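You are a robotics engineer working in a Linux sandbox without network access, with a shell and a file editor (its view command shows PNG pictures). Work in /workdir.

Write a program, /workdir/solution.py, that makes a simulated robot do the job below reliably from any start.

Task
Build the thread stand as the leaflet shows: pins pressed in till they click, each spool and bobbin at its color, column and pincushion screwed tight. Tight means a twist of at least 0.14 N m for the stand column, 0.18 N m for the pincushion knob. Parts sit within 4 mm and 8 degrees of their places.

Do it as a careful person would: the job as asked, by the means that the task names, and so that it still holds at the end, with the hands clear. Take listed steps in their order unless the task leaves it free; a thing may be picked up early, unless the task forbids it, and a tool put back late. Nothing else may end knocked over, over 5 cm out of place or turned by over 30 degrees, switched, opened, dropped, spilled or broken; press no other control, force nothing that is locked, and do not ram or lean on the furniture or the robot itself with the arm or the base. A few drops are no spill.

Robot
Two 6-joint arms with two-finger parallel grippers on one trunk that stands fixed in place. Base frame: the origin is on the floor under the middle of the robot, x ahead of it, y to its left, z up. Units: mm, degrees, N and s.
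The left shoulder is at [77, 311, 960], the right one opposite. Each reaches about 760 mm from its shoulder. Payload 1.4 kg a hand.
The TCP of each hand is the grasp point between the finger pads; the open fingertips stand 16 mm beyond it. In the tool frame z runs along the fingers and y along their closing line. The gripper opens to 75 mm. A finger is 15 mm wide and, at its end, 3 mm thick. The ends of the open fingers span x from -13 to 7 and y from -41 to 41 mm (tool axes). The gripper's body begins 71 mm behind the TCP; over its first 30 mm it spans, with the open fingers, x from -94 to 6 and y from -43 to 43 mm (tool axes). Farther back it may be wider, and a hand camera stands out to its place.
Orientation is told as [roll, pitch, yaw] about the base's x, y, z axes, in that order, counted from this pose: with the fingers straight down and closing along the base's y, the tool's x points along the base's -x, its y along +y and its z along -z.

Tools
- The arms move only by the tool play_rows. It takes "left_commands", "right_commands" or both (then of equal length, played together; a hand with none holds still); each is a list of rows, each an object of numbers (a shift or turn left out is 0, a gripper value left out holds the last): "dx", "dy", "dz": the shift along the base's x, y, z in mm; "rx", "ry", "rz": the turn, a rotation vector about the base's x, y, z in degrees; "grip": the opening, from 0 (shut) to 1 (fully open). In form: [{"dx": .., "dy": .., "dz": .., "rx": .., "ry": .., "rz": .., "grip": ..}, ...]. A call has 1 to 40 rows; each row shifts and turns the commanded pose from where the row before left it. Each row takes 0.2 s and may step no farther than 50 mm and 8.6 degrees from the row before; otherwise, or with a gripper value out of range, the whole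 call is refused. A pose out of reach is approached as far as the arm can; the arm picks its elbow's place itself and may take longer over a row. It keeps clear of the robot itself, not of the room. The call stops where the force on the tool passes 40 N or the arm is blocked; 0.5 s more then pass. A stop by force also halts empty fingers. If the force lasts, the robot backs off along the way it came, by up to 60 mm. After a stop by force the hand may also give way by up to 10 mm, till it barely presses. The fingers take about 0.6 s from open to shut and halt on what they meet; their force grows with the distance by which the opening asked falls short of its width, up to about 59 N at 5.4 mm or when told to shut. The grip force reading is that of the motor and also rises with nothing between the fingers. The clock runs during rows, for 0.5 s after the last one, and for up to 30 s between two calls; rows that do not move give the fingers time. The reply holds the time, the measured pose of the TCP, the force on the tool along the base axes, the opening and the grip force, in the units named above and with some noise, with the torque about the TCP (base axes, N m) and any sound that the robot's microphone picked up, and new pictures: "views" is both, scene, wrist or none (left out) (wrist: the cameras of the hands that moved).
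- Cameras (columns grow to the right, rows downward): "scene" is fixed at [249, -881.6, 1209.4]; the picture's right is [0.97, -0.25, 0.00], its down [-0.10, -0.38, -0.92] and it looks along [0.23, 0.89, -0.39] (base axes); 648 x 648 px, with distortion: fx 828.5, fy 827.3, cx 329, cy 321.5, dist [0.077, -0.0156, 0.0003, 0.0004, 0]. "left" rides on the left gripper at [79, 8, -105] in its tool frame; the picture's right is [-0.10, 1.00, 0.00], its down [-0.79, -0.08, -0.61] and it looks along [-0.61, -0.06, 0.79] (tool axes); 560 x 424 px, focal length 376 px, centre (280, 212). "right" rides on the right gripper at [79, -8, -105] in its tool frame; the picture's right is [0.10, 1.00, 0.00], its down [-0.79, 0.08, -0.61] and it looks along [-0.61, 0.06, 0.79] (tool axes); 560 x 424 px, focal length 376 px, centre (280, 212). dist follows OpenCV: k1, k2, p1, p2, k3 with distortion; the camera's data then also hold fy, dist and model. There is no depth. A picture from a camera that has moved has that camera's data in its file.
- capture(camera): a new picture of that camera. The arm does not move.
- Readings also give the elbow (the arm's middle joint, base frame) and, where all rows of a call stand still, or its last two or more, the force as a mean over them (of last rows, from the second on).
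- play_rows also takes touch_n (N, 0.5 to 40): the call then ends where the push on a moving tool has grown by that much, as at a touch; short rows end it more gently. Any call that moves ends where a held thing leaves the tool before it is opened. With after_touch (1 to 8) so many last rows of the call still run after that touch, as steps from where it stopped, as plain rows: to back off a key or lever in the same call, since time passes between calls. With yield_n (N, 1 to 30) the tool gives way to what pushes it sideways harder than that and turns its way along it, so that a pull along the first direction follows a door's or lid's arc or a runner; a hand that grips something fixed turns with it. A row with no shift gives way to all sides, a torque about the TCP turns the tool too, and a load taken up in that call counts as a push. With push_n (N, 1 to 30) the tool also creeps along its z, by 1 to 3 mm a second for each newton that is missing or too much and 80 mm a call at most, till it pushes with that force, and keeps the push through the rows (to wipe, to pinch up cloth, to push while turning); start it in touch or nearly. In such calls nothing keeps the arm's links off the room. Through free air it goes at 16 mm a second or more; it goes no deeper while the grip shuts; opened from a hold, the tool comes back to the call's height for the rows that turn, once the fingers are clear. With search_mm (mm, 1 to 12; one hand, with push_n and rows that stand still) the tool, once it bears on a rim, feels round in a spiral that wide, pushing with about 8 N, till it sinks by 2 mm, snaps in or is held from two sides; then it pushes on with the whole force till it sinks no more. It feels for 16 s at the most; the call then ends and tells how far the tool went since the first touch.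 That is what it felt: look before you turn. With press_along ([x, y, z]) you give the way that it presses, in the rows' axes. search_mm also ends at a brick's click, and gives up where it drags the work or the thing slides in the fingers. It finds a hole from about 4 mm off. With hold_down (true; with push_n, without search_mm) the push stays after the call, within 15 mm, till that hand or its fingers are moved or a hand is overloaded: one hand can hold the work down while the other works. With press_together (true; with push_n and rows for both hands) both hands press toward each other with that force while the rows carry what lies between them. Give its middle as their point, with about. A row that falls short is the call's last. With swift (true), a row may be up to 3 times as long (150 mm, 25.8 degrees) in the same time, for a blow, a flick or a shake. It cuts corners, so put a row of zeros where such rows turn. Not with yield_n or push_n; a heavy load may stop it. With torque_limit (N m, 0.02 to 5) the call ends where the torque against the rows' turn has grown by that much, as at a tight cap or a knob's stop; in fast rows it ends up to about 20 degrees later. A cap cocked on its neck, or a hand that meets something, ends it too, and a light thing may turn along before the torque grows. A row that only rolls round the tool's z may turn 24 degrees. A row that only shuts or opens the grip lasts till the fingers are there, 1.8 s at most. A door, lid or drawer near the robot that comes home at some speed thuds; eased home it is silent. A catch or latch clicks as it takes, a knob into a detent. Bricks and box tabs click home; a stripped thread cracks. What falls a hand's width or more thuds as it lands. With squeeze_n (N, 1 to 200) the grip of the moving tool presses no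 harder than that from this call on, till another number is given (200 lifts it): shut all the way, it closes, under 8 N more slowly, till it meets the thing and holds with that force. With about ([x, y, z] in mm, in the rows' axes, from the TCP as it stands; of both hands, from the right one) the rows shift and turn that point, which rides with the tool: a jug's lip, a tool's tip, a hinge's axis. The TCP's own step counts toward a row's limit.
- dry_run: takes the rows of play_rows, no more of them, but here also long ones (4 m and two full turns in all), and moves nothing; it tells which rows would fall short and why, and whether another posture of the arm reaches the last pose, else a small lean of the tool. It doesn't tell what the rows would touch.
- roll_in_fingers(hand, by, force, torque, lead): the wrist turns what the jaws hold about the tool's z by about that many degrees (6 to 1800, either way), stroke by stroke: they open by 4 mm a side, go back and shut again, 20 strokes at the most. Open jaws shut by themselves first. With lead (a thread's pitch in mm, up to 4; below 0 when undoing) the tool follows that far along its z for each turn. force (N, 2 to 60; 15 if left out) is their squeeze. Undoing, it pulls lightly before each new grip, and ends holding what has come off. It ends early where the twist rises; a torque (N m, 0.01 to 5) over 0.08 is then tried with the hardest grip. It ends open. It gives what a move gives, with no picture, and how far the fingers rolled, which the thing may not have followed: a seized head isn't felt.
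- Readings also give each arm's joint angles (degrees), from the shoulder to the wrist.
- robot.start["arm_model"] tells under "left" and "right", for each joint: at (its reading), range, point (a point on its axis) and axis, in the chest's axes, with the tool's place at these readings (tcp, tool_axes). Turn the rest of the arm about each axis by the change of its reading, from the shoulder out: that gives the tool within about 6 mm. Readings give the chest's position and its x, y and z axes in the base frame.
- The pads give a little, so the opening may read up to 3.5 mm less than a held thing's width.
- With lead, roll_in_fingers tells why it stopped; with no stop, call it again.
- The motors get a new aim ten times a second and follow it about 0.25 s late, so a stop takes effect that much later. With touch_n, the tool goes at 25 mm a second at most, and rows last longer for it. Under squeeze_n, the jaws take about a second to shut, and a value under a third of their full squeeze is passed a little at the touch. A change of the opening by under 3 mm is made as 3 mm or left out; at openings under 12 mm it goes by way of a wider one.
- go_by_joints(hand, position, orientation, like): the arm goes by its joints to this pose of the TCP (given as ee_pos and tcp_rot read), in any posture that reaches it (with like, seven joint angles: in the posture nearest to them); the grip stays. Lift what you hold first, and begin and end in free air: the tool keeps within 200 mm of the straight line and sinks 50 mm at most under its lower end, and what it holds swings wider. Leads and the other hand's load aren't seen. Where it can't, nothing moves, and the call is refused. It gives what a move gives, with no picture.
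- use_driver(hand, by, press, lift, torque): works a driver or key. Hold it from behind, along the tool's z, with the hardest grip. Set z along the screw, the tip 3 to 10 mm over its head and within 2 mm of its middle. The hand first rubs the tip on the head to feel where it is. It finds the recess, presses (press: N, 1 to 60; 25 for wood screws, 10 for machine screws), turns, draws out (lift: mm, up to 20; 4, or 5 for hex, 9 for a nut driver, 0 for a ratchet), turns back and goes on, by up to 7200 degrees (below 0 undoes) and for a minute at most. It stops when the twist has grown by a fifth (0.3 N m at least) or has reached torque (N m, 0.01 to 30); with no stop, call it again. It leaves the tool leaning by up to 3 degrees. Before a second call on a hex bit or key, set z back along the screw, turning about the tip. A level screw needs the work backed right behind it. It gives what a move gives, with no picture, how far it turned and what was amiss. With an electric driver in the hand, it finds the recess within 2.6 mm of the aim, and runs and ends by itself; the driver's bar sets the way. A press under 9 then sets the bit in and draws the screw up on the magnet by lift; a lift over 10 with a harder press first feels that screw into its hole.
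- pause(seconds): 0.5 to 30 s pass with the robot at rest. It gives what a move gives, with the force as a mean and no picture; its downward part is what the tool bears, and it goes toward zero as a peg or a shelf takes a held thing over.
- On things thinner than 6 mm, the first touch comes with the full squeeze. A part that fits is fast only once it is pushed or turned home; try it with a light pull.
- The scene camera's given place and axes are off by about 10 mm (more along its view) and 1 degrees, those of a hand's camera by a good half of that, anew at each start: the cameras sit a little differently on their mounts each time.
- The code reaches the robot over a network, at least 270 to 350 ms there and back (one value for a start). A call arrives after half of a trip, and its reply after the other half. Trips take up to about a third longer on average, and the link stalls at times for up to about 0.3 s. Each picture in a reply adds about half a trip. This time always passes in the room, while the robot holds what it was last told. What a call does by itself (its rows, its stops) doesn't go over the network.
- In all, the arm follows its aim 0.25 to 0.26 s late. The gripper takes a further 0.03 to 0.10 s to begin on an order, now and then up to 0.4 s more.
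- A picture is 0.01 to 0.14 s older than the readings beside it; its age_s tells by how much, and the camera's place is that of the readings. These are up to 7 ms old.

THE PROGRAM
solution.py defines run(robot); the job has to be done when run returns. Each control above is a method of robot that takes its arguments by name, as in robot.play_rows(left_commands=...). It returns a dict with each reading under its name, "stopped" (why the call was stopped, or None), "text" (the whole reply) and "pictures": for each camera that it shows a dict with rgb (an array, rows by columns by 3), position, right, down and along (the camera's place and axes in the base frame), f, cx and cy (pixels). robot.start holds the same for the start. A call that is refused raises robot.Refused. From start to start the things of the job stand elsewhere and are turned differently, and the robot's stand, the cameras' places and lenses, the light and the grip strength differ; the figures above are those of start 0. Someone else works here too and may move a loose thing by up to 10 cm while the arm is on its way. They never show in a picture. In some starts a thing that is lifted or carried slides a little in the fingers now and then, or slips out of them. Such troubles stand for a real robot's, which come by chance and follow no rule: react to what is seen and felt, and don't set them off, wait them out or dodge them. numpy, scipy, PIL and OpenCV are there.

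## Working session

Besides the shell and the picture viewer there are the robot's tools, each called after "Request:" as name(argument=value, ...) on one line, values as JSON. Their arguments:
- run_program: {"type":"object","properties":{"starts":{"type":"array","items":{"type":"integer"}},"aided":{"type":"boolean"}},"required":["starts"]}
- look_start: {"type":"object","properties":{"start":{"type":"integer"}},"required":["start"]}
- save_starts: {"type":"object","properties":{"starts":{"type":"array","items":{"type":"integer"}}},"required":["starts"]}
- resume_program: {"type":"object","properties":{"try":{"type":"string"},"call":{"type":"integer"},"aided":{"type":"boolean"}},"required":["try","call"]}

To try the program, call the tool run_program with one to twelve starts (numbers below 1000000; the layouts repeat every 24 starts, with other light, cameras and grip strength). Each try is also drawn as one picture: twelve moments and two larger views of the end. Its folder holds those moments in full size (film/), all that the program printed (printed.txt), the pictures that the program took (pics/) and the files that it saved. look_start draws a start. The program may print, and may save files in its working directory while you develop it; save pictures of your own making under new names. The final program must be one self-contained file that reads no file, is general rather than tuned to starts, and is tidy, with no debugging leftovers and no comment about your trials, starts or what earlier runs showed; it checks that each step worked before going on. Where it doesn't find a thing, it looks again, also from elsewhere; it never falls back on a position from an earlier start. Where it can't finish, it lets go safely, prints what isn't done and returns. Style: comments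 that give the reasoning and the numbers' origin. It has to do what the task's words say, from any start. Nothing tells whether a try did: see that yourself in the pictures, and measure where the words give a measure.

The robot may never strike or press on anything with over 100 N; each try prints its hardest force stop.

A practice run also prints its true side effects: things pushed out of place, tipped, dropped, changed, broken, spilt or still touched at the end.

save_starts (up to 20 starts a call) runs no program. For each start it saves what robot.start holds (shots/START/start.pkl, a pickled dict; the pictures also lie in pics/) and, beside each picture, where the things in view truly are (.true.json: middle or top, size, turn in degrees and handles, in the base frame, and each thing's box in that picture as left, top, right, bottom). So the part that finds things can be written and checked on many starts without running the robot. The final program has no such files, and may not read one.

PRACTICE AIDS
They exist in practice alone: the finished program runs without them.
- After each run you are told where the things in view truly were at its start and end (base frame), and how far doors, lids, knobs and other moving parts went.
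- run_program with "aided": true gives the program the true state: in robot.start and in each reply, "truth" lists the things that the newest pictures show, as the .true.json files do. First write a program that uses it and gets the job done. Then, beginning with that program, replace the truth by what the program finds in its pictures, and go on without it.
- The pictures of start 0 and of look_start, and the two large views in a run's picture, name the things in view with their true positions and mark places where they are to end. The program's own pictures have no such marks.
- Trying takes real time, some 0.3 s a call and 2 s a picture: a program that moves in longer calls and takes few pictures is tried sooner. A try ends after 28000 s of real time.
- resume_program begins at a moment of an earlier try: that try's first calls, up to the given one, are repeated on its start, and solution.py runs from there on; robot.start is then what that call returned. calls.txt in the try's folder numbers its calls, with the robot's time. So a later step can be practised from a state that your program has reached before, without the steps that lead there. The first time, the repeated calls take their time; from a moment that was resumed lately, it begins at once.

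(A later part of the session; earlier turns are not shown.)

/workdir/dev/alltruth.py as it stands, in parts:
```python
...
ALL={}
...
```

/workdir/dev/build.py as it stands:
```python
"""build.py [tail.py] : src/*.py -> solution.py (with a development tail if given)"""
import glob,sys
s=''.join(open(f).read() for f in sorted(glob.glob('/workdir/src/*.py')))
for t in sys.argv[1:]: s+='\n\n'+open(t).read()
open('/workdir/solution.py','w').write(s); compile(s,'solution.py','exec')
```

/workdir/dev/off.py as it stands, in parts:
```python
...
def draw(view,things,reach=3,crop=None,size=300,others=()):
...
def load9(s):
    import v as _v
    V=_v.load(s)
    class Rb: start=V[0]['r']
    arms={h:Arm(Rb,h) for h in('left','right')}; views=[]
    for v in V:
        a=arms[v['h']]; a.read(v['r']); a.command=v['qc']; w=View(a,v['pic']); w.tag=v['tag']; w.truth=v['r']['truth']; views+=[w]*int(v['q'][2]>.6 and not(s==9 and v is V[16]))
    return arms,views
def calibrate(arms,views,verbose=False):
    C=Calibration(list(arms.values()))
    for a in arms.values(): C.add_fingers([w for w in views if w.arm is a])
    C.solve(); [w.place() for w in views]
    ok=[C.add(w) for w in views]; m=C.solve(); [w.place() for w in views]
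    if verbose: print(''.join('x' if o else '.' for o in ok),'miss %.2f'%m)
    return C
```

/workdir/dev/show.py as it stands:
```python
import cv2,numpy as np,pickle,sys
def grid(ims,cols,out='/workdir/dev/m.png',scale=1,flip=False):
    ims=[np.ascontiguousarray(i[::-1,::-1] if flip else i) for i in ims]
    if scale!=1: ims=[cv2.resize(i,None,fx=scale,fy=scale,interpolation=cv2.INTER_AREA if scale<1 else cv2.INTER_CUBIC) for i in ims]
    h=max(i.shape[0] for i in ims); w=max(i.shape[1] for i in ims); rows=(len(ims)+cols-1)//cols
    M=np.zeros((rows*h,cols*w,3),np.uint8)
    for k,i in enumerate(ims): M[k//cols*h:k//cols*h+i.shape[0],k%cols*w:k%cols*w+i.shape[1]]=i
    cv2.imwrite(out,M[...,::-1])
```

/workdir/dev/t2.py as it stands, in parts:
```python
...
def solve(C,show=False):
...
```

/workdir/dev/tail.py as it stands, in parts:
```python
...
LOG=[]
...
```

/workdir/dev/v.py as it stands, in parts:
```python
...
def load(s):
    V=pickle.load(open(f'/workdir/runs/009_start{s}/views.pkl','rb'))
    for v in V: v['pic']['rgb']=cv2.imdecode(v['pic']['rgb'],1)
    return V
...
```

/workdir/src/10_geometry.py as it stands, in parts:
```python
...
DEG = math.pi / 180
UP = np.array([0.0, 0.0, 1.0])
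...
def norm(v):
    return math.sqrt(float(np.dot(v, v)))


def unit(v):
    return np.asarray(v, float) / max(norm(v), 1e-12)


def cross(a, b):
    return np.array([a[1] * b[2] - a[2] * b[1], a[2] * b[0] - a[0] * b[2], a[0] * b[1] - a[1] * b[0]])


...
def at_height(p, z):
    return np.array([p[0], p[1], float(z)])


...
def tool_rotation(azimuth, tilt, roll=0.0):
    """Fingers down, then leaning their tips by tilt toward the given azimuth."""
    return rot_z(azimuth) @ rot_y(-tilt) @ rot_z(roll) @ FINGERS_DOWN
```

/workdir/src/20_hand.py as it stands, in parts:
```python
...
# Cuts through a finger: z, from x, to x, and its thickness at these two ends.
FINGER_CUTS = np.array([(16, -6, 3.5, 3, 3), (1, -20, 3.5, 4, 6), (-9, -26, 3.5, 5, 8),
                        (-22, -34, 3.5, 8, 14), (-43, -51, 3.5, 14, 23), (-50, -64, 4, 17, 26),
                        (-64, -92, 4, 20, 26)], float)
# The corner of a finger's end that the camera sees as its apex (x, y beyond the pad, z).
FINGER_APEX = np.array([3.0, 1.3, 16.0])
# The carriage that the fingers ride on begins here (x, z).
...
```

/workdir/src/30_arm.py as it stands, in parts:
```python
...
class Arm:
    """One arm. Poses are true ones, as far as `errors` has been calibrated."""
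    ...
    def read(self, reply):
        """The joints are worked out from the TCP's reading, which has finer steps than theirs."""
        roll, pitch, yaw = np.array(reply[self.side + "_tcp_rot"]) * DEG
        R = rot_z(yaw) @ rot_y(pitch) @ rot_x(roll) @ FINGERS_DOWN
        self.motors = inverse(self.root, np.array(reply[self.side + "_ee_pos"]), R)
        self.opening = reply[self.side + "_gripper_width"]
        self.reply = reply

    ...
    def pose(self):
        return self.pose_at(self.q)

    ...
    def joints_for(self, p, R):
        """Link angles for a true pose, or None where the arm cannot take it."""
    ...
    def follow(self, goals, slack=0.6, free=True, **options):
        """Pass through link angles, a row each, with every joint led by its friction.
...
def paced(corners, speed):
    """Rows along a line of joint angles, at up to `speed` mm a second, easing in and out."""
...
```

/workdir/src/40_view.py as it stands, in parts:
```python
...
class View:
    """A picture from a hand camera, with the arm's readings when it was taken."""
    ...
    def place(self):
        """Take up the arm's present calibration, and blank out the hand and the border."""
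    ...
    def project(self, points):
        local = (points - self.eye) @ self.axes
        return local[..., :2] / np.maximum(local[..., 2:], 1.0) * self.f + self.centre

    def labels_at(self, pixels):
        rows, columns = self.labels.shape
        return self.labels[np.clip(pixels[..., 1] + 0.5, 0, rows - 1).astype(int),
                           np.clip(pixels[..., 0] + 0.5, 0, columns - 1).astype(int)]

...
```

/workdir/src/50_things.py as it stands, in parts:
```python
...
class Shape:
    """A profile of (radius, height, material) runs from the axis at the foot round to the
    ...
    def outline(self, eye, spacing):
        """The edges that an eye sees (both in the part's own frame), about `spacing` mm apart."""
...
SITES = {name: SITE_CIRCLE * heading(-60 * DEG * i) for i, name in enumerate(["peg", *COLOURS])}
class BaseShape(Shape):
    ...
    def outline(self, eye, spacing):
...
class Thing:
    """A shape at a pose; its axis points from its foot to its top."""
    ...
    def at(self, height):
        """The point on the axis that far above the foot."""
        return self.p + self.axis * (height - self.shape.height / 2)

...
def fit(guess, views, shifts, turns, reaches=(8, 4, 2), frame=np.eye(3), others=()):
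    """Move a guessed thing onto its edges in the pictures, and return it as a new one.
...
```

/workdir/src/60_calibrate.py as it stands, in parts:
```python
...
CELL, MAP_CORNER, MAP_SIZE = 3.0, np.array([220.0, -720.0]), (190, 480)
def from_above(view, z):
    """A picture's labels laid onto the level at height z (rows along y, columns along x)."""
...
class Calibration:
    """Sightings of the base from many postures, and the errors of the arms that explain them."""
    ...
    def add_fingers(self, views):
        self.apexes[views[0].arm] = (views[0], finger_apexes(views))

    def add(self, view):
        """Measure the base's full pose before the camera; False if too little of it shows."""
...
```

```bash
cd /workdir; sed -i 's/FINGER_APEX = np.array(\[3.0, 1.3, 16.0\])/FINGER_APEX = np.array([5.5, 2.3, 16.0])/' src/20_hand.py
python - <<'E'
import re
s=open('/workdir/src/20_hand.py').read()
s=s.replace("""FINGER_CUTS = np.array([(16, -6, 3.5, 3, 3), (1, -20, 3.5, 4, 6), (-9, -26, 3.5, 5, 8),
                        (-22, -34, 3.5, 8, 14), (-43, -51, 3.5, 14, 23), (-50, -64, 4, 17, 26),
                        (-64, -92, 4, 20, 26)], float)""","""FINGER_CUTS = np.array([(16, -6, 6, 3, 3.5), (1, -20, 6, 4, 6), (-9, -26, 6, 5, 8),
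                        (-22, -34, 6, 8, 14), (-43, -51, 6, 14, 23), (-50, -64, 6, 17, 26),
                        (-64, -92, 6, 20, 26)], float)""")
open('/workdir/src/20_hand.py','w').write(s)
E
python - <<'E'
import sys; sys.path.insert(0,'/workdir/dev')
from alltruth import ALL
for s in (0,8):
  for t in ALL[s]: print({k:v for k,v in t.items() if k not in('box',)})
E
ls start0/pics shots/0/pics
```

```text
{'name': 'thread stand base', 'centre': [519.0, 32.0, 767.0], 'size': [164.0, 164.0, 35.0], 'yaw': 90.0, 'tilt': 0, 'foot_top_z': [750.0, 785.0]}
{'name': 'embroidery spool', 'centre': [646.0, 345.0, 772.0], 'size': [27.0, 27.0, 45.0], 'yaw': -174.0, 'tilt': 0, 'foot_top_z': [750.0, 795.0]}
{'name': 'bobbin', 'centre': [502.0, 237.0, 764.0], 'size': [20.0, 20.0, 12.0], 'yaw': 46.0, 'tilt': 0, 'foot_top_z': [758.0, 770.0]}
{'name': 'embroidery spool', 'centre': [540.0, 180.0, 780.0], 'size': [27.0, 27.0, 45.0], 'yaw': 90.0, 'tilt': 0, 'foot_top_z': [758.0, 803.0]}
{'name': 'bobbin', 'centre': [540.0, 300.0, 764.0], 'size': [20.0, 20.0, 12.0], 'yaw': 90.0, 'tilt': 0, 'foot_top_z': [758.0, 770.0]}
{'name': 'embroidery spool', 'centre': [609.0, 186.0, 780.0], 'size': [27.0, 27.0, 45.0], 'yaw': 144.0, 'tilt': 0, 'foot_top_z': [758.0, 803.0]}
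{'name': 'bobbin', 'centre': [522.0, 343.0, 764.0], 'size': [20.0, 20.0, 12.0], 'yaw': 87.0, 'tilt': 0, 'foot_top_z': [758.0, 770.0]}
{'name': 'embroidery spool', 'centre': [564.0, 424.0, 763.0], 'size': [27.0, 27.0, 45.0], 'yaw': -175.0, 'tilt': 90, 'foot_top_z': [745.0, 782.0]}
{'name': 'bobbin', 'centre': [451.0, 285.0, 764.0], 'size': [20.0, 20.0, 12.0], 'yaw': 88.0, 'tilt': 0, 'foot_top_z': [758.0, 770.0]}
{'name': 'embroidery spool', 'centre': [616.0, 241.0, 780.0], 'size': [27.0, 27.0, 45.0], 'yaw': 177.0, 'tilt': 0, 'foot_top_z': [758.0, 803.0]}
{'name': 'bobbin', 'centre': [480.0, 180.0, 764.0], 'size': [20.0, 20.0, 12.0], 'yaw': 90.0, 'tilt': 0, 'foot_top_z': [758.0, 770.0]}
{'name': 'notions dish', 'centre': [519.0, -138.0, 765.0], 'size': [78.0, 78.0, 15.0], 'yaw': -131.0, 'tilt': 0, 'foot_top_z': [758.0, 773.0]}
{'name': 'thimble', 'centre': [522.0, -342.0, 769.0], 'size': [18.0, 18.0, 22.0], 'yaw': -97.0, 'tilt': 0, 'foot_top_z': [758.0, 780.0]}
{'name': 'spool pin', 'centre': [609.0, -201.0, 799.0], 'size': [5.0, 5.0, 75.0], 'yaw': 73.0, 'tilt': 0, 'foot_top_z': [762.0, 837.0]}
{'name': 'spool pin', 'centre': [598.0, -236.0, 799.0], 'size': [5.0, 5.0, 75.0], 'yaw': 73.0, 'tilt': 0, 'foot_top_z': [762.0, 837.0]}
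{'name': 'spool pin', 'centre': [587.0, -271.0, 799.0], 'size': [5.0, 5.0, 75.0], 'yaw': 73.0, 'tilt': 0, 'foot_top_z': [762.0, 837.0]}
{'name': 'thread stand base', 'centre': [525.0, -6.0, 767.0], 'size': [164.0, 164.0, 35.0], 'yaw': -164.0, 'tilt': 0, 'foot_top_z': [750.0, 785.0]}
{'name': 'embroidery spool', 'centre': [500.0, 300.0, 780.0], 'size': [27.0, 27.0, 45.0], 'yaw': 90.0, 'tilt': 0, 'foot_top_z': [758.0, 803.0]}
{'name': 'bobbin', 'centre': [381.0, 219.0, 764.0], 'size': [20.0, 20.0, 12.0], 'yaw': -18.0, 'tilt': 0, 'foot_top_z': [758.0, 770.0]}
{'name': 'embroidery spool', 'centre': [440.0, 180.0, 780.0], 'size': [27.0, 27.0, 45.0], 'yaw': 90.0, 'tilt': 0, 'foot_top_z': [758.0, 803.0]}
{'name': 'bobbin', 'centre': [421.0, 274.0, 764.0], 'size': [20.0, 20.0, 12.0], 'yaw': 163.0, 'tilt': 0, 'foot_top_z': [758.0, 770.0]}
{'name': 'embroidery spool', 'centre': [500.0, 180.0, 780.0], 'size': [27.0, 27.0, 45.0], 'yaw': 90.0, 'tilt': 0, 'foot_top_z': [758.0, 803.0]}
{'name': 'bobbin', 'centre': [381.0, 420.0, 756.0], 'size': [20.0, 20.0, 12.0], 'yaw': -42.0, 'tilt': 0, 'foot_top_z': [750.0, 762.0]}
{'name': 'embroidery spool', 'centre': [547.0, 399.0, 772.0], 'size': [27.0, 27.0, 45.0], 'yaw': -112.0, 'tilt': 0, 'foot_top_z': [750.0, 795.0]}
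{'name': 'bobbin', 'centre': [354.0, 301.0, 764.0], 'size': [20.0, 20.0, 12.0], 'yaw': 60.0, 'tilt': 0, 'foot_top_z': [758.0, 770.0]}
{'name': 'embroidery spool', 'centre': [556.0, 240.0, 763.0], 'size': [27.0, 27.0, 45.0], 'yaw': 91.0, 'tilt': 90, 'foot_top_z': [747.0, 779.0]}
{'name': 'bobbin', 'centre': [368.0, 142.0, 760.0], 'size': [20.0, 20.0, 12.0], 'yaw': -37.0, 'tilt': 30, 'foot_top_z': [748.0, 773.0]}
{'name': 'notions dish', 'centre': [348.0, -143.0, 765.0], 'size': [78.0, 78.0, 15.0], 'yaw': 53.0, 'tilt': 0, 'foot_top_z': [758.0, 773.0]}
{'name': 'thimble', 'centre': [453.0, -187.0, 769.0], 'size': [18.0, 18.0, 22.0], 'yaw': 16.0, 'tilt': 0, 'foot_top_z': [758.0, 780.0]}
{'name': 'spool pin', 'centre': [480.0, -187.0, 799.0], 'size': [5.0, 5.0, 75.0], 'yaw': 85.0, 'tilt': 0, 'foot_top_z': [762.0, 837.0]}
{'name': 'spool pin', 'centre': [476.0, -224.0, 799.0], 'size': [5.0, 5.0, 75.0], 'yaw': 85.0, 'tilt': 0, 'foot_top_z': [762.0, 837.0]}
{'name': 'spool pin', 'centre': [473.0, -261.0, 799.0], 'size': [5.0, 5.0, 75.0], 'yaw': 85.0, 'tilt': 0, 'foot_top_z': [762.0, 837.0]}
shots/0/pics:
000_left.json
000_left.png
000_left.true.json
000_right.json
000_right.png
000_right.true.json
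000_scene.json
000_scene.png
000_scene.true.json

start0/pics:
000_left.json
000_left.png
000_right.json
000_right.png
000_scene.json
000_scene.png
```

```bash
cd /workdir; cat > dev/a1.py <<'E'
exec(open('/workdir/dev/off.py').read())
arms,views=load9(14); C=calibrate(arms,views,True)
print([(i,w.arm.side[0],w.tag) for i,w in enumerate(views)])
grid([np.clip(w.image*210,0,255).astype(np.uint8) for w in views if w.arm.side=='right' and w.tag!='base'][:9],3,flip=True,scale=.8)
E
python dev/a1.py
```

```text
..xxxxxxx......xxxxxx. miss 0.53
[(0, 'l', 'over'), (1, 'l', 'over'), (2, 'l', 'over'), (3, 'l', 'over'), (4, 'l', 'base'), (5, 'l', 'base'), (6, 'l', 'base'), (7, 'l', 'base'), (8, 'l', 'base'), (9, 'l', 'near'), (10, 'l', 'near'), (11, 'r', 'over'), (12, 'r', 'over'), (13, 'r', 'over'), (14, 'r', 'over'), (15, 'r', 'base'), (16, 'r', 'base'), (17, 'r', 'base'), (18, 'r', 'base'), (19, 'r', 'base'), (20, 'r', 'near'), (21, 'r', 'near')]
```

View /workdir/dev/m.png

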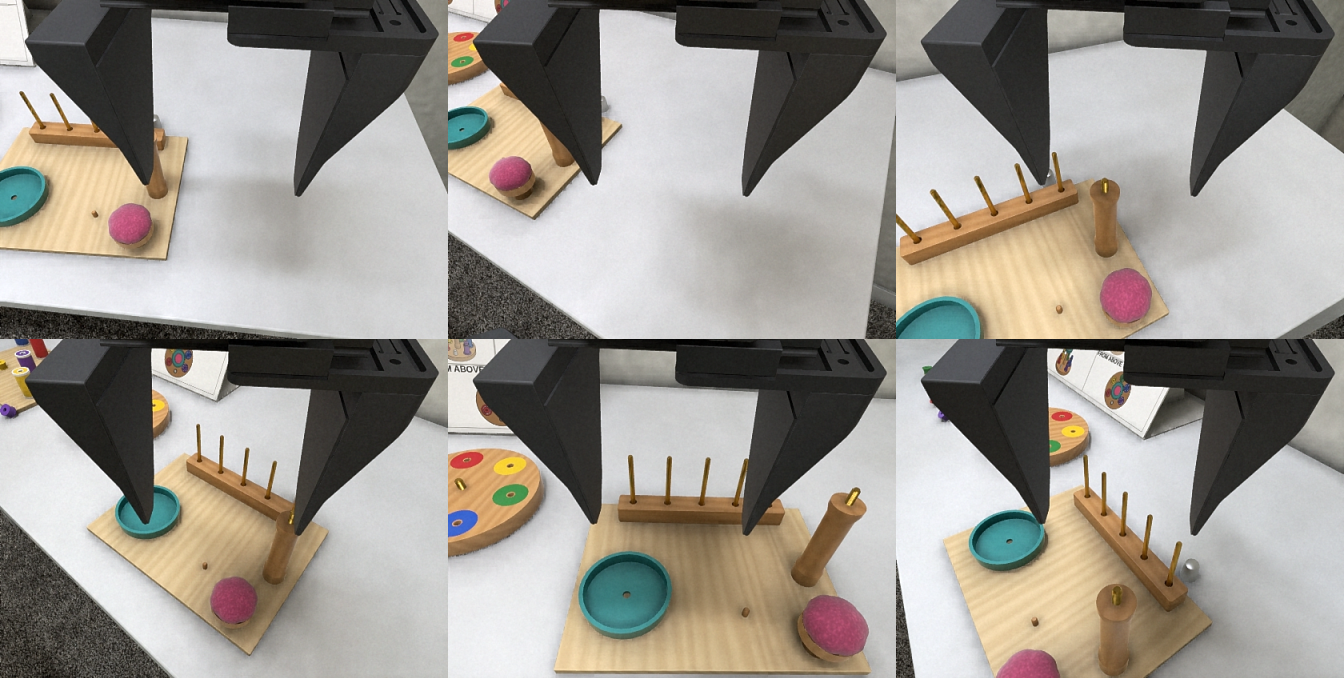

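```bash
cd /workdir; cat > dev/a1.py <<'E'
exec(open('/workdir/dev/off.py').read())
arms,views=load9(14); C=calibrate(arms,views,True)
def vote(bit,z,k):
    n=0;d=0
    for w in views:
        l=from_above(w,z); h=l&HIDDEN>0; n=n+((l&bit>0)&~h); d=d+~h
    s=cv2.blur((n/(d+1.)).astype(np.float32),(k,k)); _,top,_,c=cv2.minMaxLoc(s); return top,MAP_CORNER+CELL*np.array(c)
for z in(785,790,795,800,805): print('pink',z,vote(PINK,z,7))
for z in(830,840,850): print('wood',z,vote(WOOD,z,5))
print(C.base.p,C.base.R[:,0])
from alltruth import ALL
for t in ALL[14]: print(t['name'],t['centre'],t['tilt'])
E
python dev/a1.py
```

```text
..xxxxxxx......xxxxxx. miss 0.53
pink 785 (0.8456025123596191, array([ 382., -219.]))
pink 790 (0.8549562692642212, array([ 379., -210.]))
pink 795 (0.8541059494018555, array([ 385., -216.]))
pink 800 (0.8500971794128418, array([ 379., -213.]))
pink 805 (0.8386783003807068, array([ 376., -216.]))
wood 830 (0.8106666803359985, array([ 439., -222.]))
wood 840 (0.7853333353996277, array([ 439., -225.]))
wood 850 (0.7413333058357239, array([ 436., -222.]))
[533.23 139.22 760.  ] [0.14 0.99 0.  ]
thread stand base [528.0, 148.0, 767.0] 0
embroidery spool [562.0, 449.0, 780.0] 0
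bobbin [408.0, 368.0, 761.0] 38
embroidery spool [465.0, 321.0, 780.0] 0
bobbin [481.0, 460.0, 764.0] 0
embroidery spool [565.0, 329.0, 780.0] 0
bobbin [421.0, 534.0, 764.0] 0
embroidery spool [566.0, 537.0, 780.0] 0
bobbin [426.0, 467.0, 764.0] 0
embroidery spool [503.0, 383.0, 780.0] 0
bobbin [410.0, 298.0, 761.0] 38
notions dish [410.0, -51.0, 765.0] 0
thimble [557.0, -186.0, 761.0] 0
spool pin [512.0, -46.0, 799.0] 0
spool pin [513.0, -83.0, 799.0] 0
spool pin [515.0, -120.0, 799.0] 0
```

```bash
cd /workdir; cat > dev/cal.py <<'E'
def aim(arm,target,az,tilt,roll,dist,off=22):
    R=tool_rotation(az,tilt*DEG,roll*DEG); return target-R@(arm.mount[0]+dist*np.array([-math.sin(off*DEG),0,math.cos(off*DEG)])),R
def go(arm,p,R,speed=200,look=True,safe=None):
    g=arm.joints_for(p,R)
    if g is None: print('unreachable',p); return None
    c=[arm.q]
    if safe:
        for pp,RR in (arm.pose(),(p,R)):
            w=arm.joints_for(at_height(pp,max(safe,pp[2])),RR)
            if w is not None: c.append(w)
    arm.follow(paced(c+[g],speed),**({'views':'wrist'} if look else {}))
    return View(arm,arm.reply['pictures'][arm.side]) if look else True
def home(a): go(a,np.array([270,440*a.sign,975.]),tool_rotation(0,0),look=False,safe=940)
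def quickcal(robot,sides=('left','right')):
    arms={h:Arm(robot,h) for h in sides}; C=Calibration(list(arms.values())); views=[]
    for a in arms.values():
        s=a.sign; mine=[]
        for x,y,z,az,t in ((330,300,950,0,0),(370,430,940,-25,5),(390,200,940,30,5),(350,200,950,-35,5)):
            mine.append(go(a,np.array([x,y*s,z*1.]),tool_rotation(az*s*DEG,t*DEG)))
        C.add_fingers(mine); C.solve()
        for w in mine: w.place(); C.add(w)
        C.solve()
        b=at_height(C.base.p,770); az0=math.atan2(b[1]-a.root[1],b[0]-a.root[0])
        for az,t,r in ((0,5,0),(30,25,-45),(-30,25,45),(30,20,20),(-30,20,-20),(0,35,0)):
            p,R=aim(a,b,az0+az*DEG,t,r,295); p[2]=max(p[2],910)
            w=go(a,p,R)
            if w: mine.append(w); print(C.add(w),end=' ')
        print('miss',C.solve()); views+=mine; home(a)
    for w in views: w.place()
    pickle.dump({h:a.errors for h,a in arms.items()},open('errors.pkl','wb'))
    return arms,C,views
E
cat > dev/x1.py <<'E'
@dev
def run(robot):
    arms,C,views=quickcal(robot)
    sh=C.base.p-[533.2,139.2,760]; d=np.array([5,-9,0])+sh
    R_,L_=arms['right'],arms['left']
    def close(a,name,t,vs,safe=930):
        t=np.array(t,float); az0=math.atan2(t[1]-a.root[1],t[0]-a.root[0])
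        for az,tilt,dist in vs:
            p,R=aim(a,t,az0+az*DEG,tilt,0,dist); w=go(a,p,R,safe=safe,speed=150)
            if w: LOG[-1]['tag']=(name,t); print(name,w.index,p)
    close(R_,'column',sh+[438,-223,850],[(30,40,210),(-25,30,200),(0,10,200)])
    close(R_,'cushion',sh+[380,-214,785],[(30,42,200),(-20,15,220)])
    close(R_,'dish',d+[410,-51,765],[(0,35,200),(20,0,200)])
    close(R_,'pin',d+[512,-46,810],[(0,40,190),(20,15,200)])
    close(R_,'thimble',d+[557,-186,761],[(-40,30,200)])
    home(R_)
    close(L_,'stud',at_height(C.base.p,778),[(0,40,190),(-20,20,180)])
    close(L_,'peg',at_height(C.base.p+C.base.R@SITES['peg'],778),[(0,40,190),(-30,20,180)])
    close(L_,'hole',at_height(C.base.p+C.base.R@SITES['green'],770),[(0,0,180)])
    close(L_,'spool',d+[465,321,780],[(0,40,200),(-30,10,190)])
    close(L_,'bobbin',d+[426,467,764],[(0,35,190),(-20,10,180)])
    close(L_,'bobbin',d+[408,368,761],[(0,25,185)])
    home(L_)
E
python dev/build.py dev/tail.py dev/cal.py dev/x1.py
```

```text
(no output)
```

Request:
run_program(starts=[14], aided=true)

```text
start 14: the program ran to its end; ended at 150 s after 37 calls; force stops 0; side effects: none; picture: runs/015_start14/film.png
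truly, at the start (base frame, mm): thread stand base middle [528.0, 148.0, 767.0], turned 173.0 degrees; embroidery spool middle [562.0, 449.0, 780.0], turned 91.0 degrees; bobbin middle [408.0, 368.0, 761.0], turned 15.0 degrees; embroidery spool middle [465.0, 321.0, 780.0], turned -45.0 degrees; bobbin middle [481.0, 460.0, 764.0], turned -26.0 degrees; embroidery spool middle [565.0, 329.0, 780.0], turned 91.0 degrees; bobbin middle [421.0, 534.0, 764.0], turned -74.0 degrees; embroidery spool middle [566.0, 537.0, 780.0], turned 45.0 degrees; bobbin middle [426.0, 467.0, 764.0], turned -160.0 degrees; embroidery spool middle [503.0, 383.0, 780.0], turned 3.0 degrees; bobbin middle [410.0, 298.0, 761.0], turned 1.0 degrees; notions dish middle [410.0, -51.0, 765.0], turned 92.0 degrees; thimble middle [557.0, -186.0, 761.0], turned 83.0 degrees; spool pin middle [512.0, -46.0, 799.0], turned 92.0 degrees; spool pin middle [513.0, -83.0, 799.0], turned 92.0 degrees; spool pin middle [515.0, -120.0, 799.0], turned 92.0 degrees
truly, at the end (base frame, mm): thread stand base middle [528.0, 148.0, 767.0], turned 173.0 degrees; embroidery spool middle [562.0, 449.0, 780.0], turned 91.0 degrees; bobbin middle [408.0, 368.0, 761.0], turned 15.0 degrees; embroidery spool middle [465.0, 321.0, 780.0], turned -45.0 degrees; bobbin middle [481.0, 460.0, 764.0], turned -26.0 degrees; embroidery spool middle [565.0, 329.0, 780.0], turned 91.0 degrees; bobbin middle [421.0, 534.0, 764.0], turned -74.0 degrees; embroidery spool middle [566.0, 537.0, 780.0], turned 45.0 degrees; bobbin middle [426.0, 467.0, 764.0], turned -160.0 degrees; embroidery spool middle [503.0, 383.0, 780.0], turned 3.0 degrees; bobbin middle [410.0, 298.0, 761.0], turned 1.0 degrees; notions dish middle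 [410.0, -51.0, 765.0], turned 92.0 degrees; thimble middle [557.0, -186.0, 761.0], turned 83.0 degrees; spool pin middle [512.0, -45.0, 799.0], turned 92.0 degrees; spool pin middle [514.0, -82.0, 799.0], turned 92.0 degrees; spool pin middle [515.0, -119.0, 799.0], turned 92.0 degrees
```

```bash
cd /workdir; cat runs/015_start14/out.txt; cat >> dev/off.py <<'E'
def loadrun(d,final=True):
    """Views of a dev run; with final, all get the arm's last calibration."""
    L=pickle.load(open(f'/workdir/runs/{d}/views.pkl','rb')); st=pickle.load(open('/workdir/shots/0/start.pkl','rb'))
    class Rb: start=st
    arms={h:Arm(Rb,h) for h in('left','right')}; views=[]
    for v in L: arms[v['side']].errors=v['errors']
    last={h:a.errors for h,a in arms.items()}
    for i,v in enumerate(L):
        a=arms[v['side']]; a.motors,a.command,a.opening=v['motors'],v['command'],v['opening']; a.errors=last[v['side']] if final else v['errors']
        w=View(a,dict(v['pic'],rgb=cv2.imdecode(v['pic']['rgb'],1))); w.tag=v.get('tag'); w.truth=v['truth']; w.t=v['t']; w.index=i; w.rec=v; views.append(w)
    return arms,views
E
cat > dev/a1.py <<'E'
exec(open('/workdir/dev/off.py').read())
arms,views=loadrun('015_start14')
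ims=[]
for w in views:
    if w.tag:
        n,t=w.tag; r={'column':70,'dish':50,'pin':50,'cushion':40,'spool':35}.get(n,25)
        im=draw(w,[],crop=(t-(UP*30 if n=='column' else 0),r),size=300)[::-1,::-1].copy(); cv2.putText(im,f'{w.index} {n}',(4,16),0,.5,(255,0,0)); ims.append(im)
grid(ims,5)
E
python dev/a1.py
```

```text
unreachable [498.71 153.11 935.13]
True True True True True miss 0.3893253359282055
unreachable [501.49 120.51 935.13]
unreachable [488.57  71.77 915.7 ]
unreachable [450.28 108.3  910.92]
unreachable [517.87  60.9  917.29]
unreachable [455.82 145.38 919.17]
True miss 0.4559030658502574
column 14 [ 392.62 -251.85  918.93]
column 15 [ 406.73 -203.35  921.7 ]
column 16 [ 429.27 -213.66  929.92]
cushion 17 [ 341.37 -241.06  847.51]
cushion 18 [ 354.46 -200.19  879.72]
dish 19 [377.79 -73.9  833.23]
dish 20 [413.56 -48.44 845.44]
pin 21 [480.9  -63.3  869.55]
pin 22 [502.48 -58.74 888.75]
thimble 23 [ 535.97 -167.21  832.7 ]
stud 24 [495.61 147.65 837.55]
stud 25 [522.83 142.87 840.12]
peg 26 [502.61 199.95 837.55]
peg 27 [530.15 200.59 840.12]
unreachable [535.77  73.75 831.89]
spool 28 [424.42 305.75 844.24]
spool 29 [464.82 310.67 851.44]
bobbin 30 [405.26 440.57 826.78]
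bobbin 31 [434.78 453.63 826.96]
bobbin 32 [398.02 351.35 825.39]
real 98 cpu 3
```

View /workdir/dev/m.png

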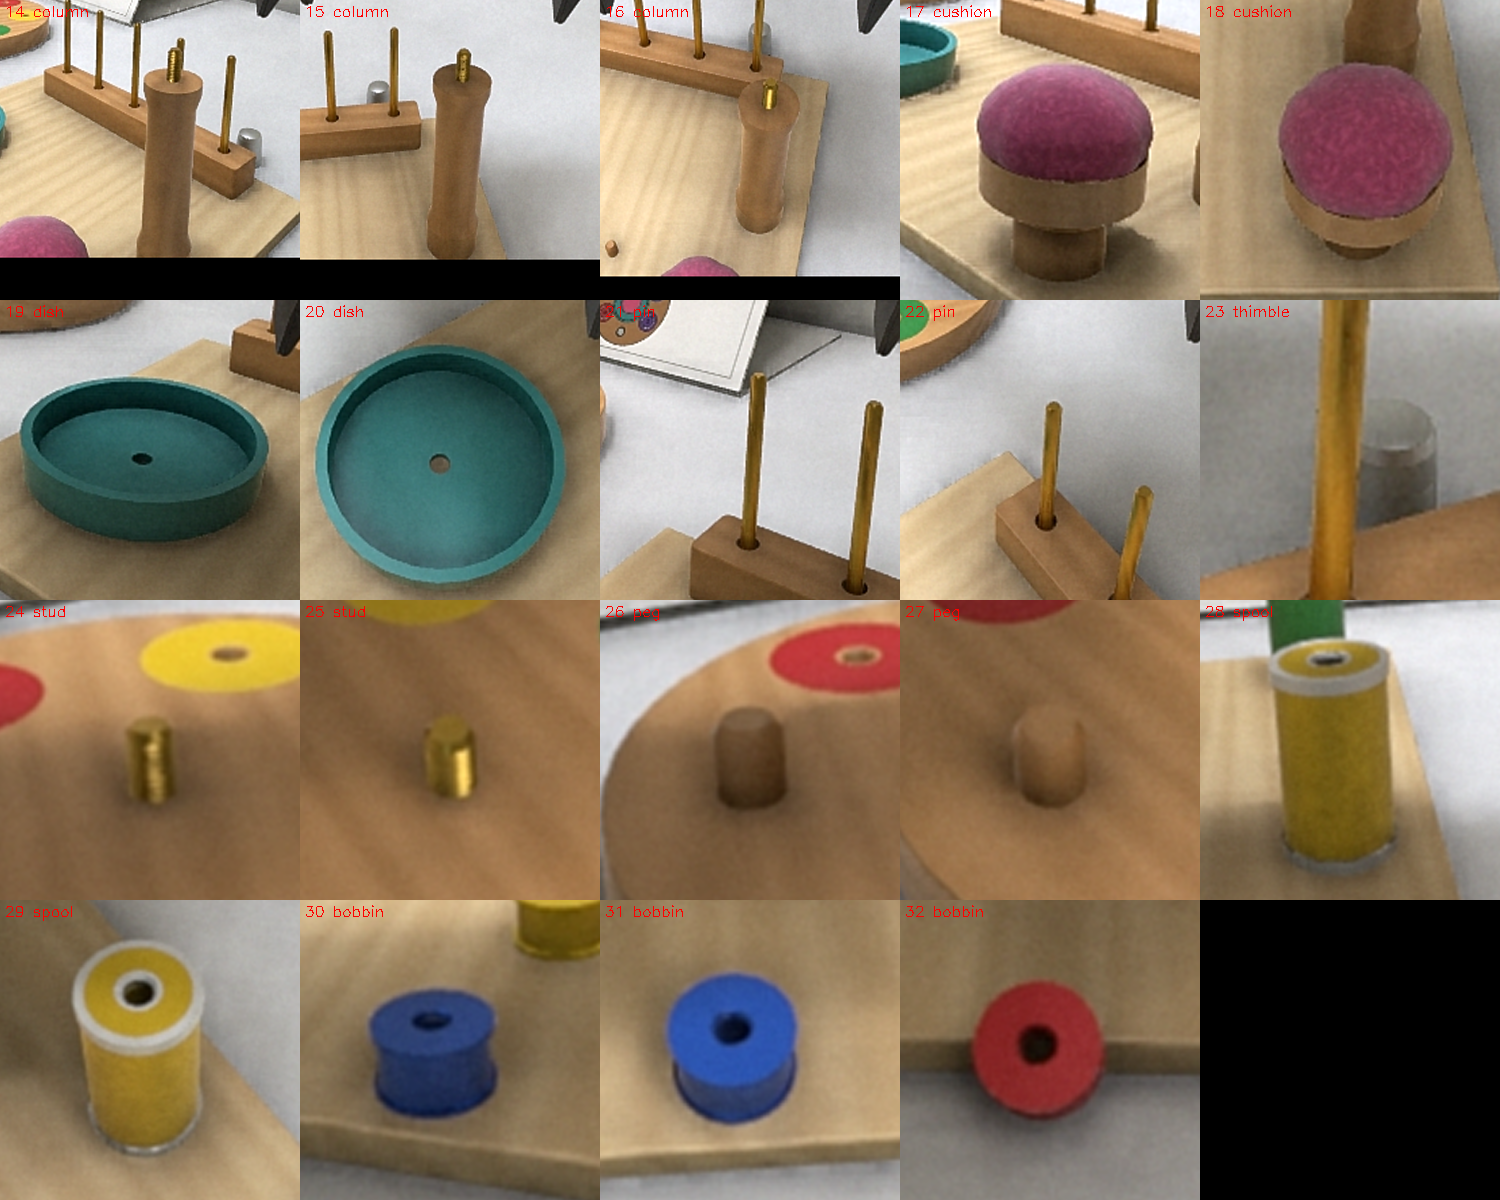

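```bash
cd /workdir
cat > dev/a2.py <<'E'
exec(open('/workdir/dev/off.py').read())
arms,views=loadrun('015_start14')
def side(w,foot,R,H,k=8,m=6):
    """resample on the upright plane through the axis"""
    d=unit(at_height(foot-w.eye,0)); u=cross(d,UP)
    xs=np.arange(-(R+m)*k,(R+m)*k)/k; zs=np.arange((H+m+4)*k,-(m+4)*k,-1)/k
    P=foot+xs[None,:,None]*u+zs[:,None,None]*UP
    im=cv2.remap(np.clip(w.image*260,0,255).astype(np.uint8),w.project(P).astype(np.float32),None,cv2.INTER_CUBIC)
    for x in range(-int((R+m)//5)*5,int(R+m),5):
        for z in range(0,int(H+m),5): cv2.circle(im,(int((x+R+m)*k),int((H+m+4-z)*k)),2 if x==0 or z%10==0 and x%10==0 else 1,(0,255,255),-1)
    return im
COL=Shape('c',[(0,0,0),(12.5,0,WOOD),(12.5,8,WOOD),(11,12,WOOD),(11,80,WOOD),(12.5,84,WOOD),(12.5,92,WOOD),(3,92,BRASS),(3,109,BRASS),(0,109,0)])
CU=Shape('c',[(0,0,0),(12,0,WOOD),(12,16,WOOD),(22,16,WOOD),(22,28,PINK),(23,36,PINK),(20,44,PINK),(12,50,PINK),(0,52,0)])
c=fit(Thing(COL,at_height(views[14].tag[1],758+54.5),np.eye(3)),views[14:17],(8,8,4),(1,1,.01),(14,8,4,2)); print(c.p,c.support)
cu=fit(Thing(CU,at_height(views[17].tag[1],758+26),np.eye(3)),views[17:19],(8,8,.1),(.1,.1,.01),(14,8,4,2)); print(cu.p,cu.support)
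grid([side(views[14],c.at(0),13,109,6),side(views[15],c.at(0),13,109,6),side(views[17],cu.at(0),24,56,9)],3)
E
python dev/a2.py
```

```text
[ 444.16 -221.19  813.81] 0.1348725852229056
[ 383.02 -213.82  784.  ] 0.23798976289379636
```

View /workdir/dev/m.png

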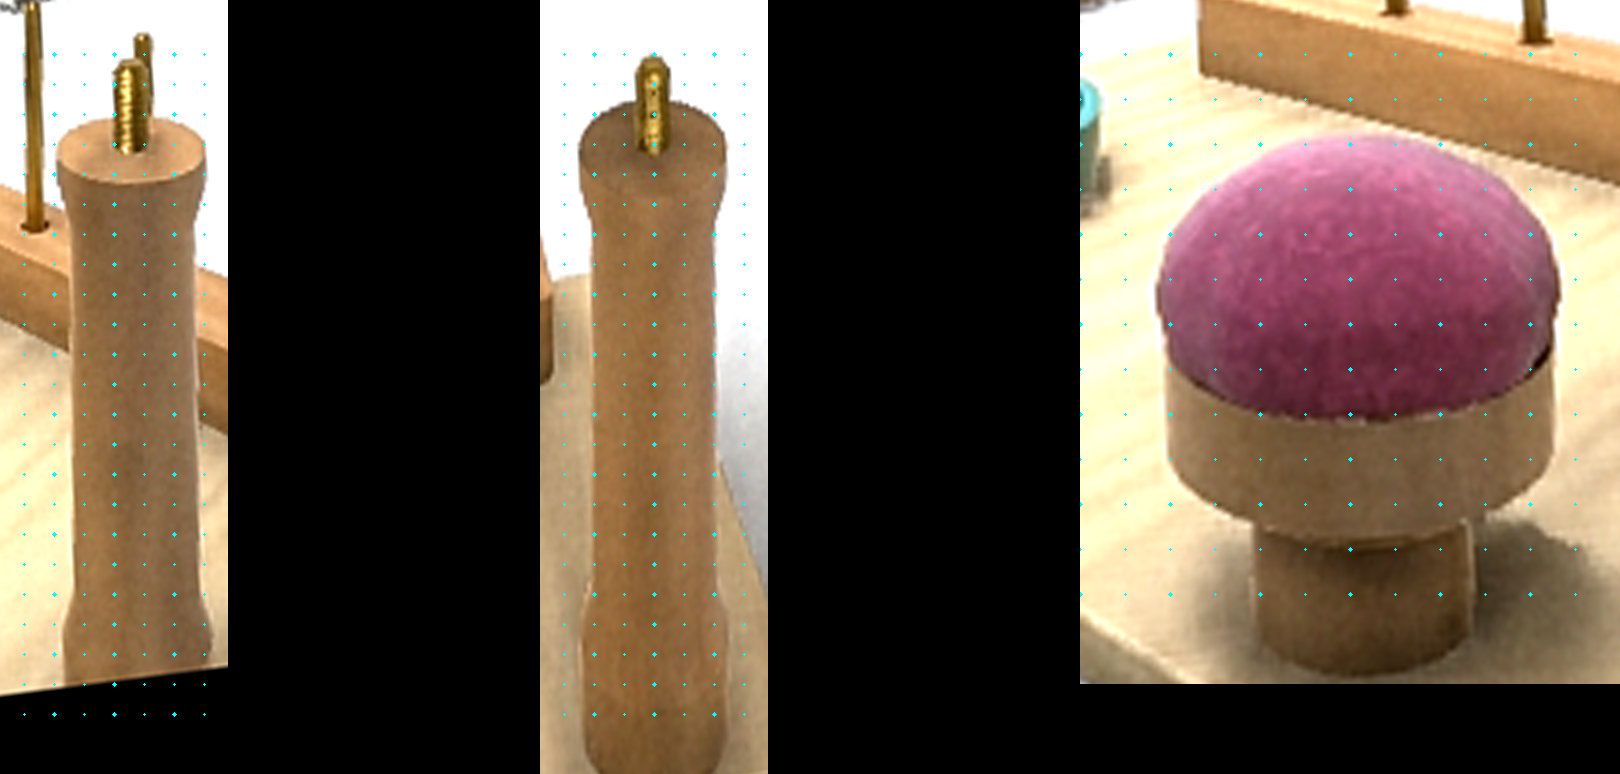

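```bash
cd /workdir; cat > dev/a2.py <<'E'
exec(open('/workdir/dev/off.py').read())
from scipy.optimize import minimize
arms,views=loadrun('015_start14')
ANY=HIDDEN-1
def resid(w,t,reach):
    ol=t.outline(w); ol=list(ol)
    px=w.project(ol[0]); al=w.project(ol[0]+.1*ol[1])-px; n=al[:,::-1]*[1,-1]/(np.hypot(*al.T)[:,None]+1e-9)
    f=lambda d: cv2.remap(w.blur,(px+n*d)[:,None].astype(np.float32),None,cv2.INTER_CUBIC,borderMode=cv2.BORDER_REPLICATE)[:,0]
    g=np.sqrt(((f(reach)-f(-reach))**2).sum(1)); return np.sqrt(g).mean()
def opt(name,make,x0,vs,foot,fix=()):
    x0=np.array(x0,float); n=len(x0); foot=np.array(foot,float); x=np.r_[x0,np.zeros(2*len(vs))]
    def things(x):
        s=Shape(name,make(*x[:n])); return [Thing(s,foot+UP*s.height/2+w.axes[:,:2]@x[n+2*i:n+2*i+2],np.eye(3)) for i,w in enumerate(vs)]
    for sig in (2.5,1.2,.6):
        for w in vs: w.blur=cv2.GaussianBlur(np.sqrt(np.clip(w.image,0,9)),(0,0),sig)
        cost=lambda x: -sum(resid(w,t,.6) for w,t in zip(vs,things(x)))+2e-4*((x[:n]-x0)**2).sum()
        for it in range(2):
            for j in list(range(n,len(x)))+([] if sig>2 else list(range(n))):
                ds=np.linspace(-1,1,9)*sig*(1.5 if j>=n else .7)/(1+it); cs=[cost(x+np.eye(len(x))[j]*d) for d in ds]; x[j]+=ds[np.argmin(cs)]
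    print(name,x[:n],x[n:])
    out=[]
    for w,t in zip(vs,things(x)):
        out.append(draw(w,[t],crop=(t.p,t.shape.size*1.15),size=380)[::-1,::-1])
    return out
ims=[]
T=lambda i: views[i].tag[1]
ims+=opt('column',lambda R,r,a,b,c,d,h,s:[(0,0,0),(R,0,WOOD),(R,a,WOOD),(r,b,WOOD),(r,c,WOOD),(R,d,WOOD),(R,h,WOOD),(s,h,BRASS),(s,107.8,BRASS),(s-1.2,109,BRASS),(0,109,0)],[12.3,10.3,12,20,80,88,94,2.9],views[14:17],[443,-222,758])
ims+=opt('cushion',lambda r,a,R,b,m,c,Q:[(0,0,0),(r,0,WOOD),(r,a,WOOD),(R,a,WOOD),(R,b,PINK)]+[(Q*math.cos(t),m+c*math.sin(t),PINK) for t in np.arange(0,90,15)*DEG]+[(0,m+c,0)],[12,17,21.5,30,35,14,22],views[17:19],[383,-214,758])
ims+=opt('dish',lambda R,r,f,b,h:[(0,0,0),(R,0,TEAL),(R,h,TEAL),(r,h,TEAL),(r,f,TEAL),(b,f,DARK),(b,0.3,0),(0,.3,0)],[39,35.5,3,3.3,15],views[19:21],T(19)-7*UP)
ims+=opt('spool',lambda R,r,f,l,k,b,h:[(0,0,0),(R,0,PALE),(R,f,PALE),(r,f,YELLOW),(r,h-f,PALE),(R,h-f,PALE),(R,h,PALE),(l,h,YELLOW),(k,h,PALE),(b,h,DARK),(0,h,0)],[13.5,12.6,3,11.2,5.2,3.2,45],views[28:30],at_height(T(28),758))
ims+=opt('bobbin',lambda R,r,f,b,h:[(0,0,0),(R,0,BLUE),(R,f,BLUE),(r,f,BLUE),(r,h-f,BLUE),(R,h-f,BLUE),(R,h,BLUE),(b,h,DARK),(0,h,0)],[10,9.2,1.2,3.1,12],views[30:32],at_height(T(30),758))
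ims+=opt('stud',lambda R,h,c:[(0,0,0),(R,0,BRASS),(R,h-c,BRASS),(R-c,h,BRASS),(0,h,0)],[4,15,1],views[24:26],at_height(T(24),770))
ims+=opt('peg',lambda R,h,c:[(0,0,0),(R,0,WOOD),(R,h-c,WOOD),(R-c,h,WOOD),(0,h,0)],[6,15,1.5],views[26:28],at_height(T(26),770))
grid(ims,5,scale=.85)
E
time python dev/a2.py
```

```text
column [12.3  10.25 13.21 20.05 81.05 89.37 94.21  2.32] [-5.51  0.94 -1.76  2.23 -4.11 -0.02]
cushion [11.42 17.58 21.5  29.   34.79 14.   22.  ] [-0.82  0.43 -0.22 -1.5 ]
dish [39.   35.34  3.42  3.4  14.58] [ 2.12  0.    2.93 -3.28]
spool [13.45 12.76  3.84 11.09  5.3   3.2  45.16] [ 3.28 -1.27  1.65 -0.82]
bobbin [ 9.95  9.93  0.41  2.84 11.79] [ 2.46 -0.38  2.57  0.09]
stud [ 3.27 14.68  1.  ] [-0.38 -1.78  0.24 -1.74]
peg [ 5.32 13.95  2.02] [-0.11 -0.04 -0.47 -0.02]
real	0m5.851s
user	0m5.881s
sys	0m0.227s
```

View /workdir/dev/m.png

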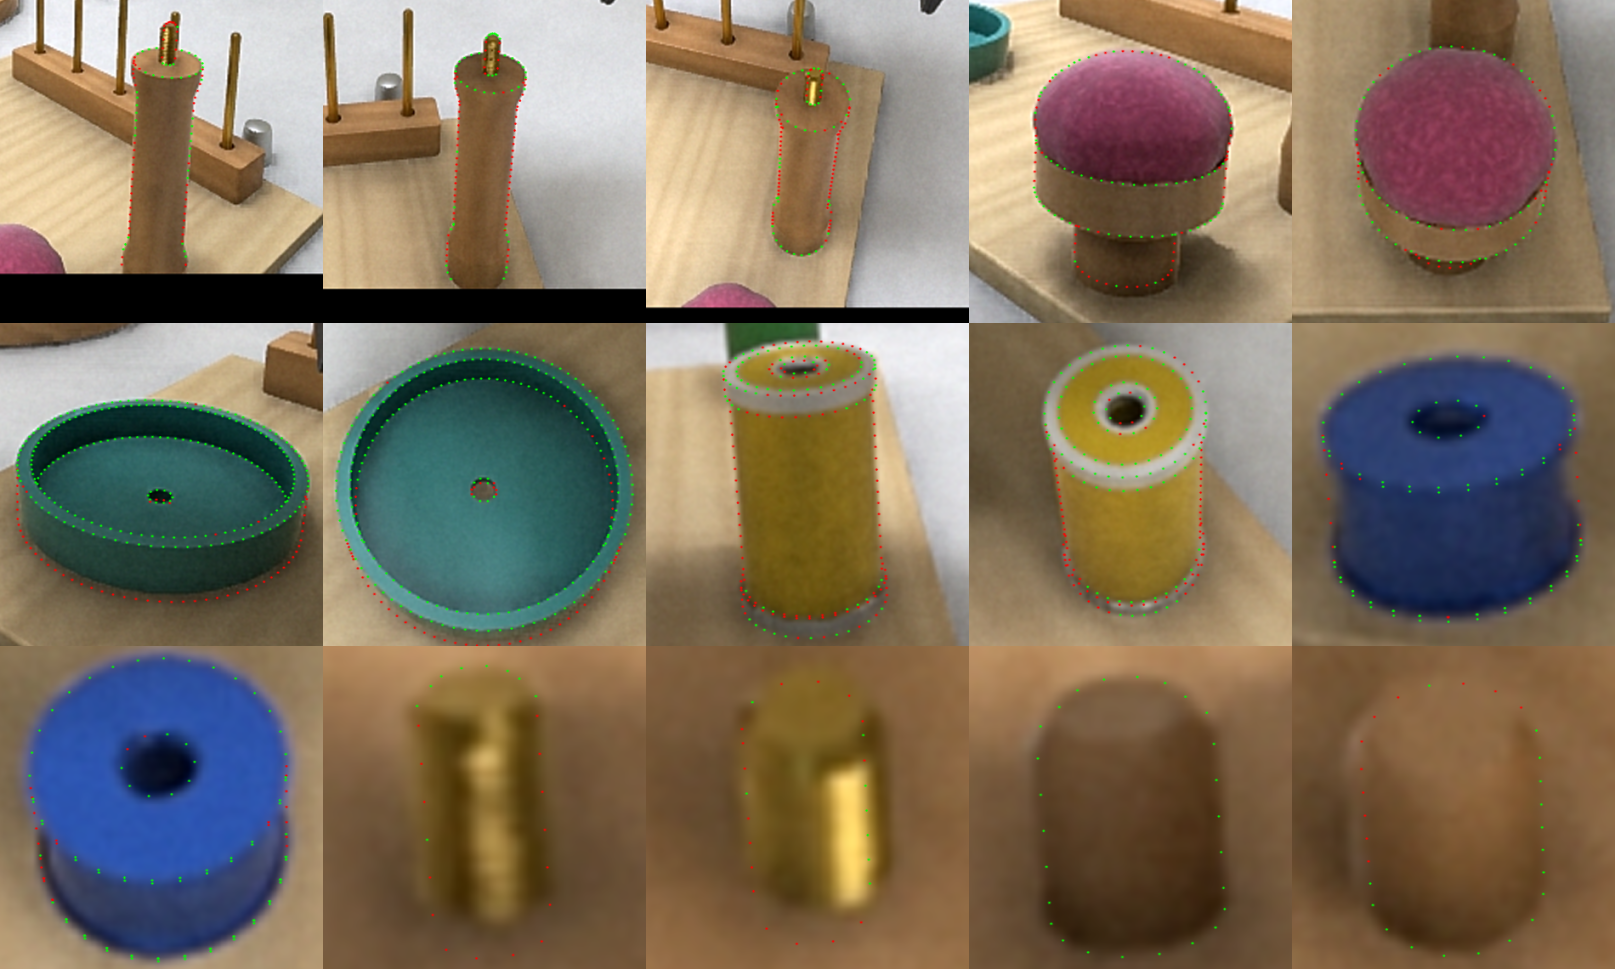

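```bash
cd /workdir; cat > dev/a1.py <<'E'
exec(open('/workdir/dev/off.py').read())
from alltruth import ALL
import os
ims=[]
for s in (8,10,20,9,4):
    arms,views=load9(s); C=calibrate(arms,views)
    tb=[t for t in ALL[s] if 'base' in t['name']][0]; d=at_height(C.base.p-tb['centre'],0)
    for t in ALL[s]:
        if t['tilt']>60:
            p=np.array(t['centre'])+d
            c=[(norm(p-w.eye),i) for i,w in enumerate(views) if all(w.labels_at(w.project(p+k))&HIDDEN==0 for k in (0,[15,0,0],[-15,0,0],[0,15,0],[0,-15,0]))]
            for _,i in sorted(c)[:2]:
                im=draw(views[i],[],crop=(p,32 if 'spool' in t['name'] else 20),size=190)[::-1,::-1].copy(); cv2.putText(im,f"{s} y{t['yaw']:.0f} t{t['tilt']}",(4,16),0,.5,(255,0,0)); ims.append(im)
    if s in(4,8):
        n=0;dd=0
        for w in views:
            l=from_above(w,772); h=l&HIDDEN>0; n=n+((l&PINK>0)&~h); dd=dd+~h
        sc=cv2.blur((n/(dd+1.)).astype(np.float32),(7,7)); _,top,_,c=cv2.minMaxLoc(sc); p=at_height(MAP_CORNER+CELL*np.array(c),770)
        c=[(norm(p-w.eye),i) for i,w in enumerate(views) if w.labels_at(w.project(p))&HIDDEN==0]
        for _,i in sorted(c)[:2]: ims.append(draw(views[i],[],crop=(p,45),size=190)[::-1,::-1])
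grid(ims,8)
E
python dev/a1.py
```

```text
(no output)
```

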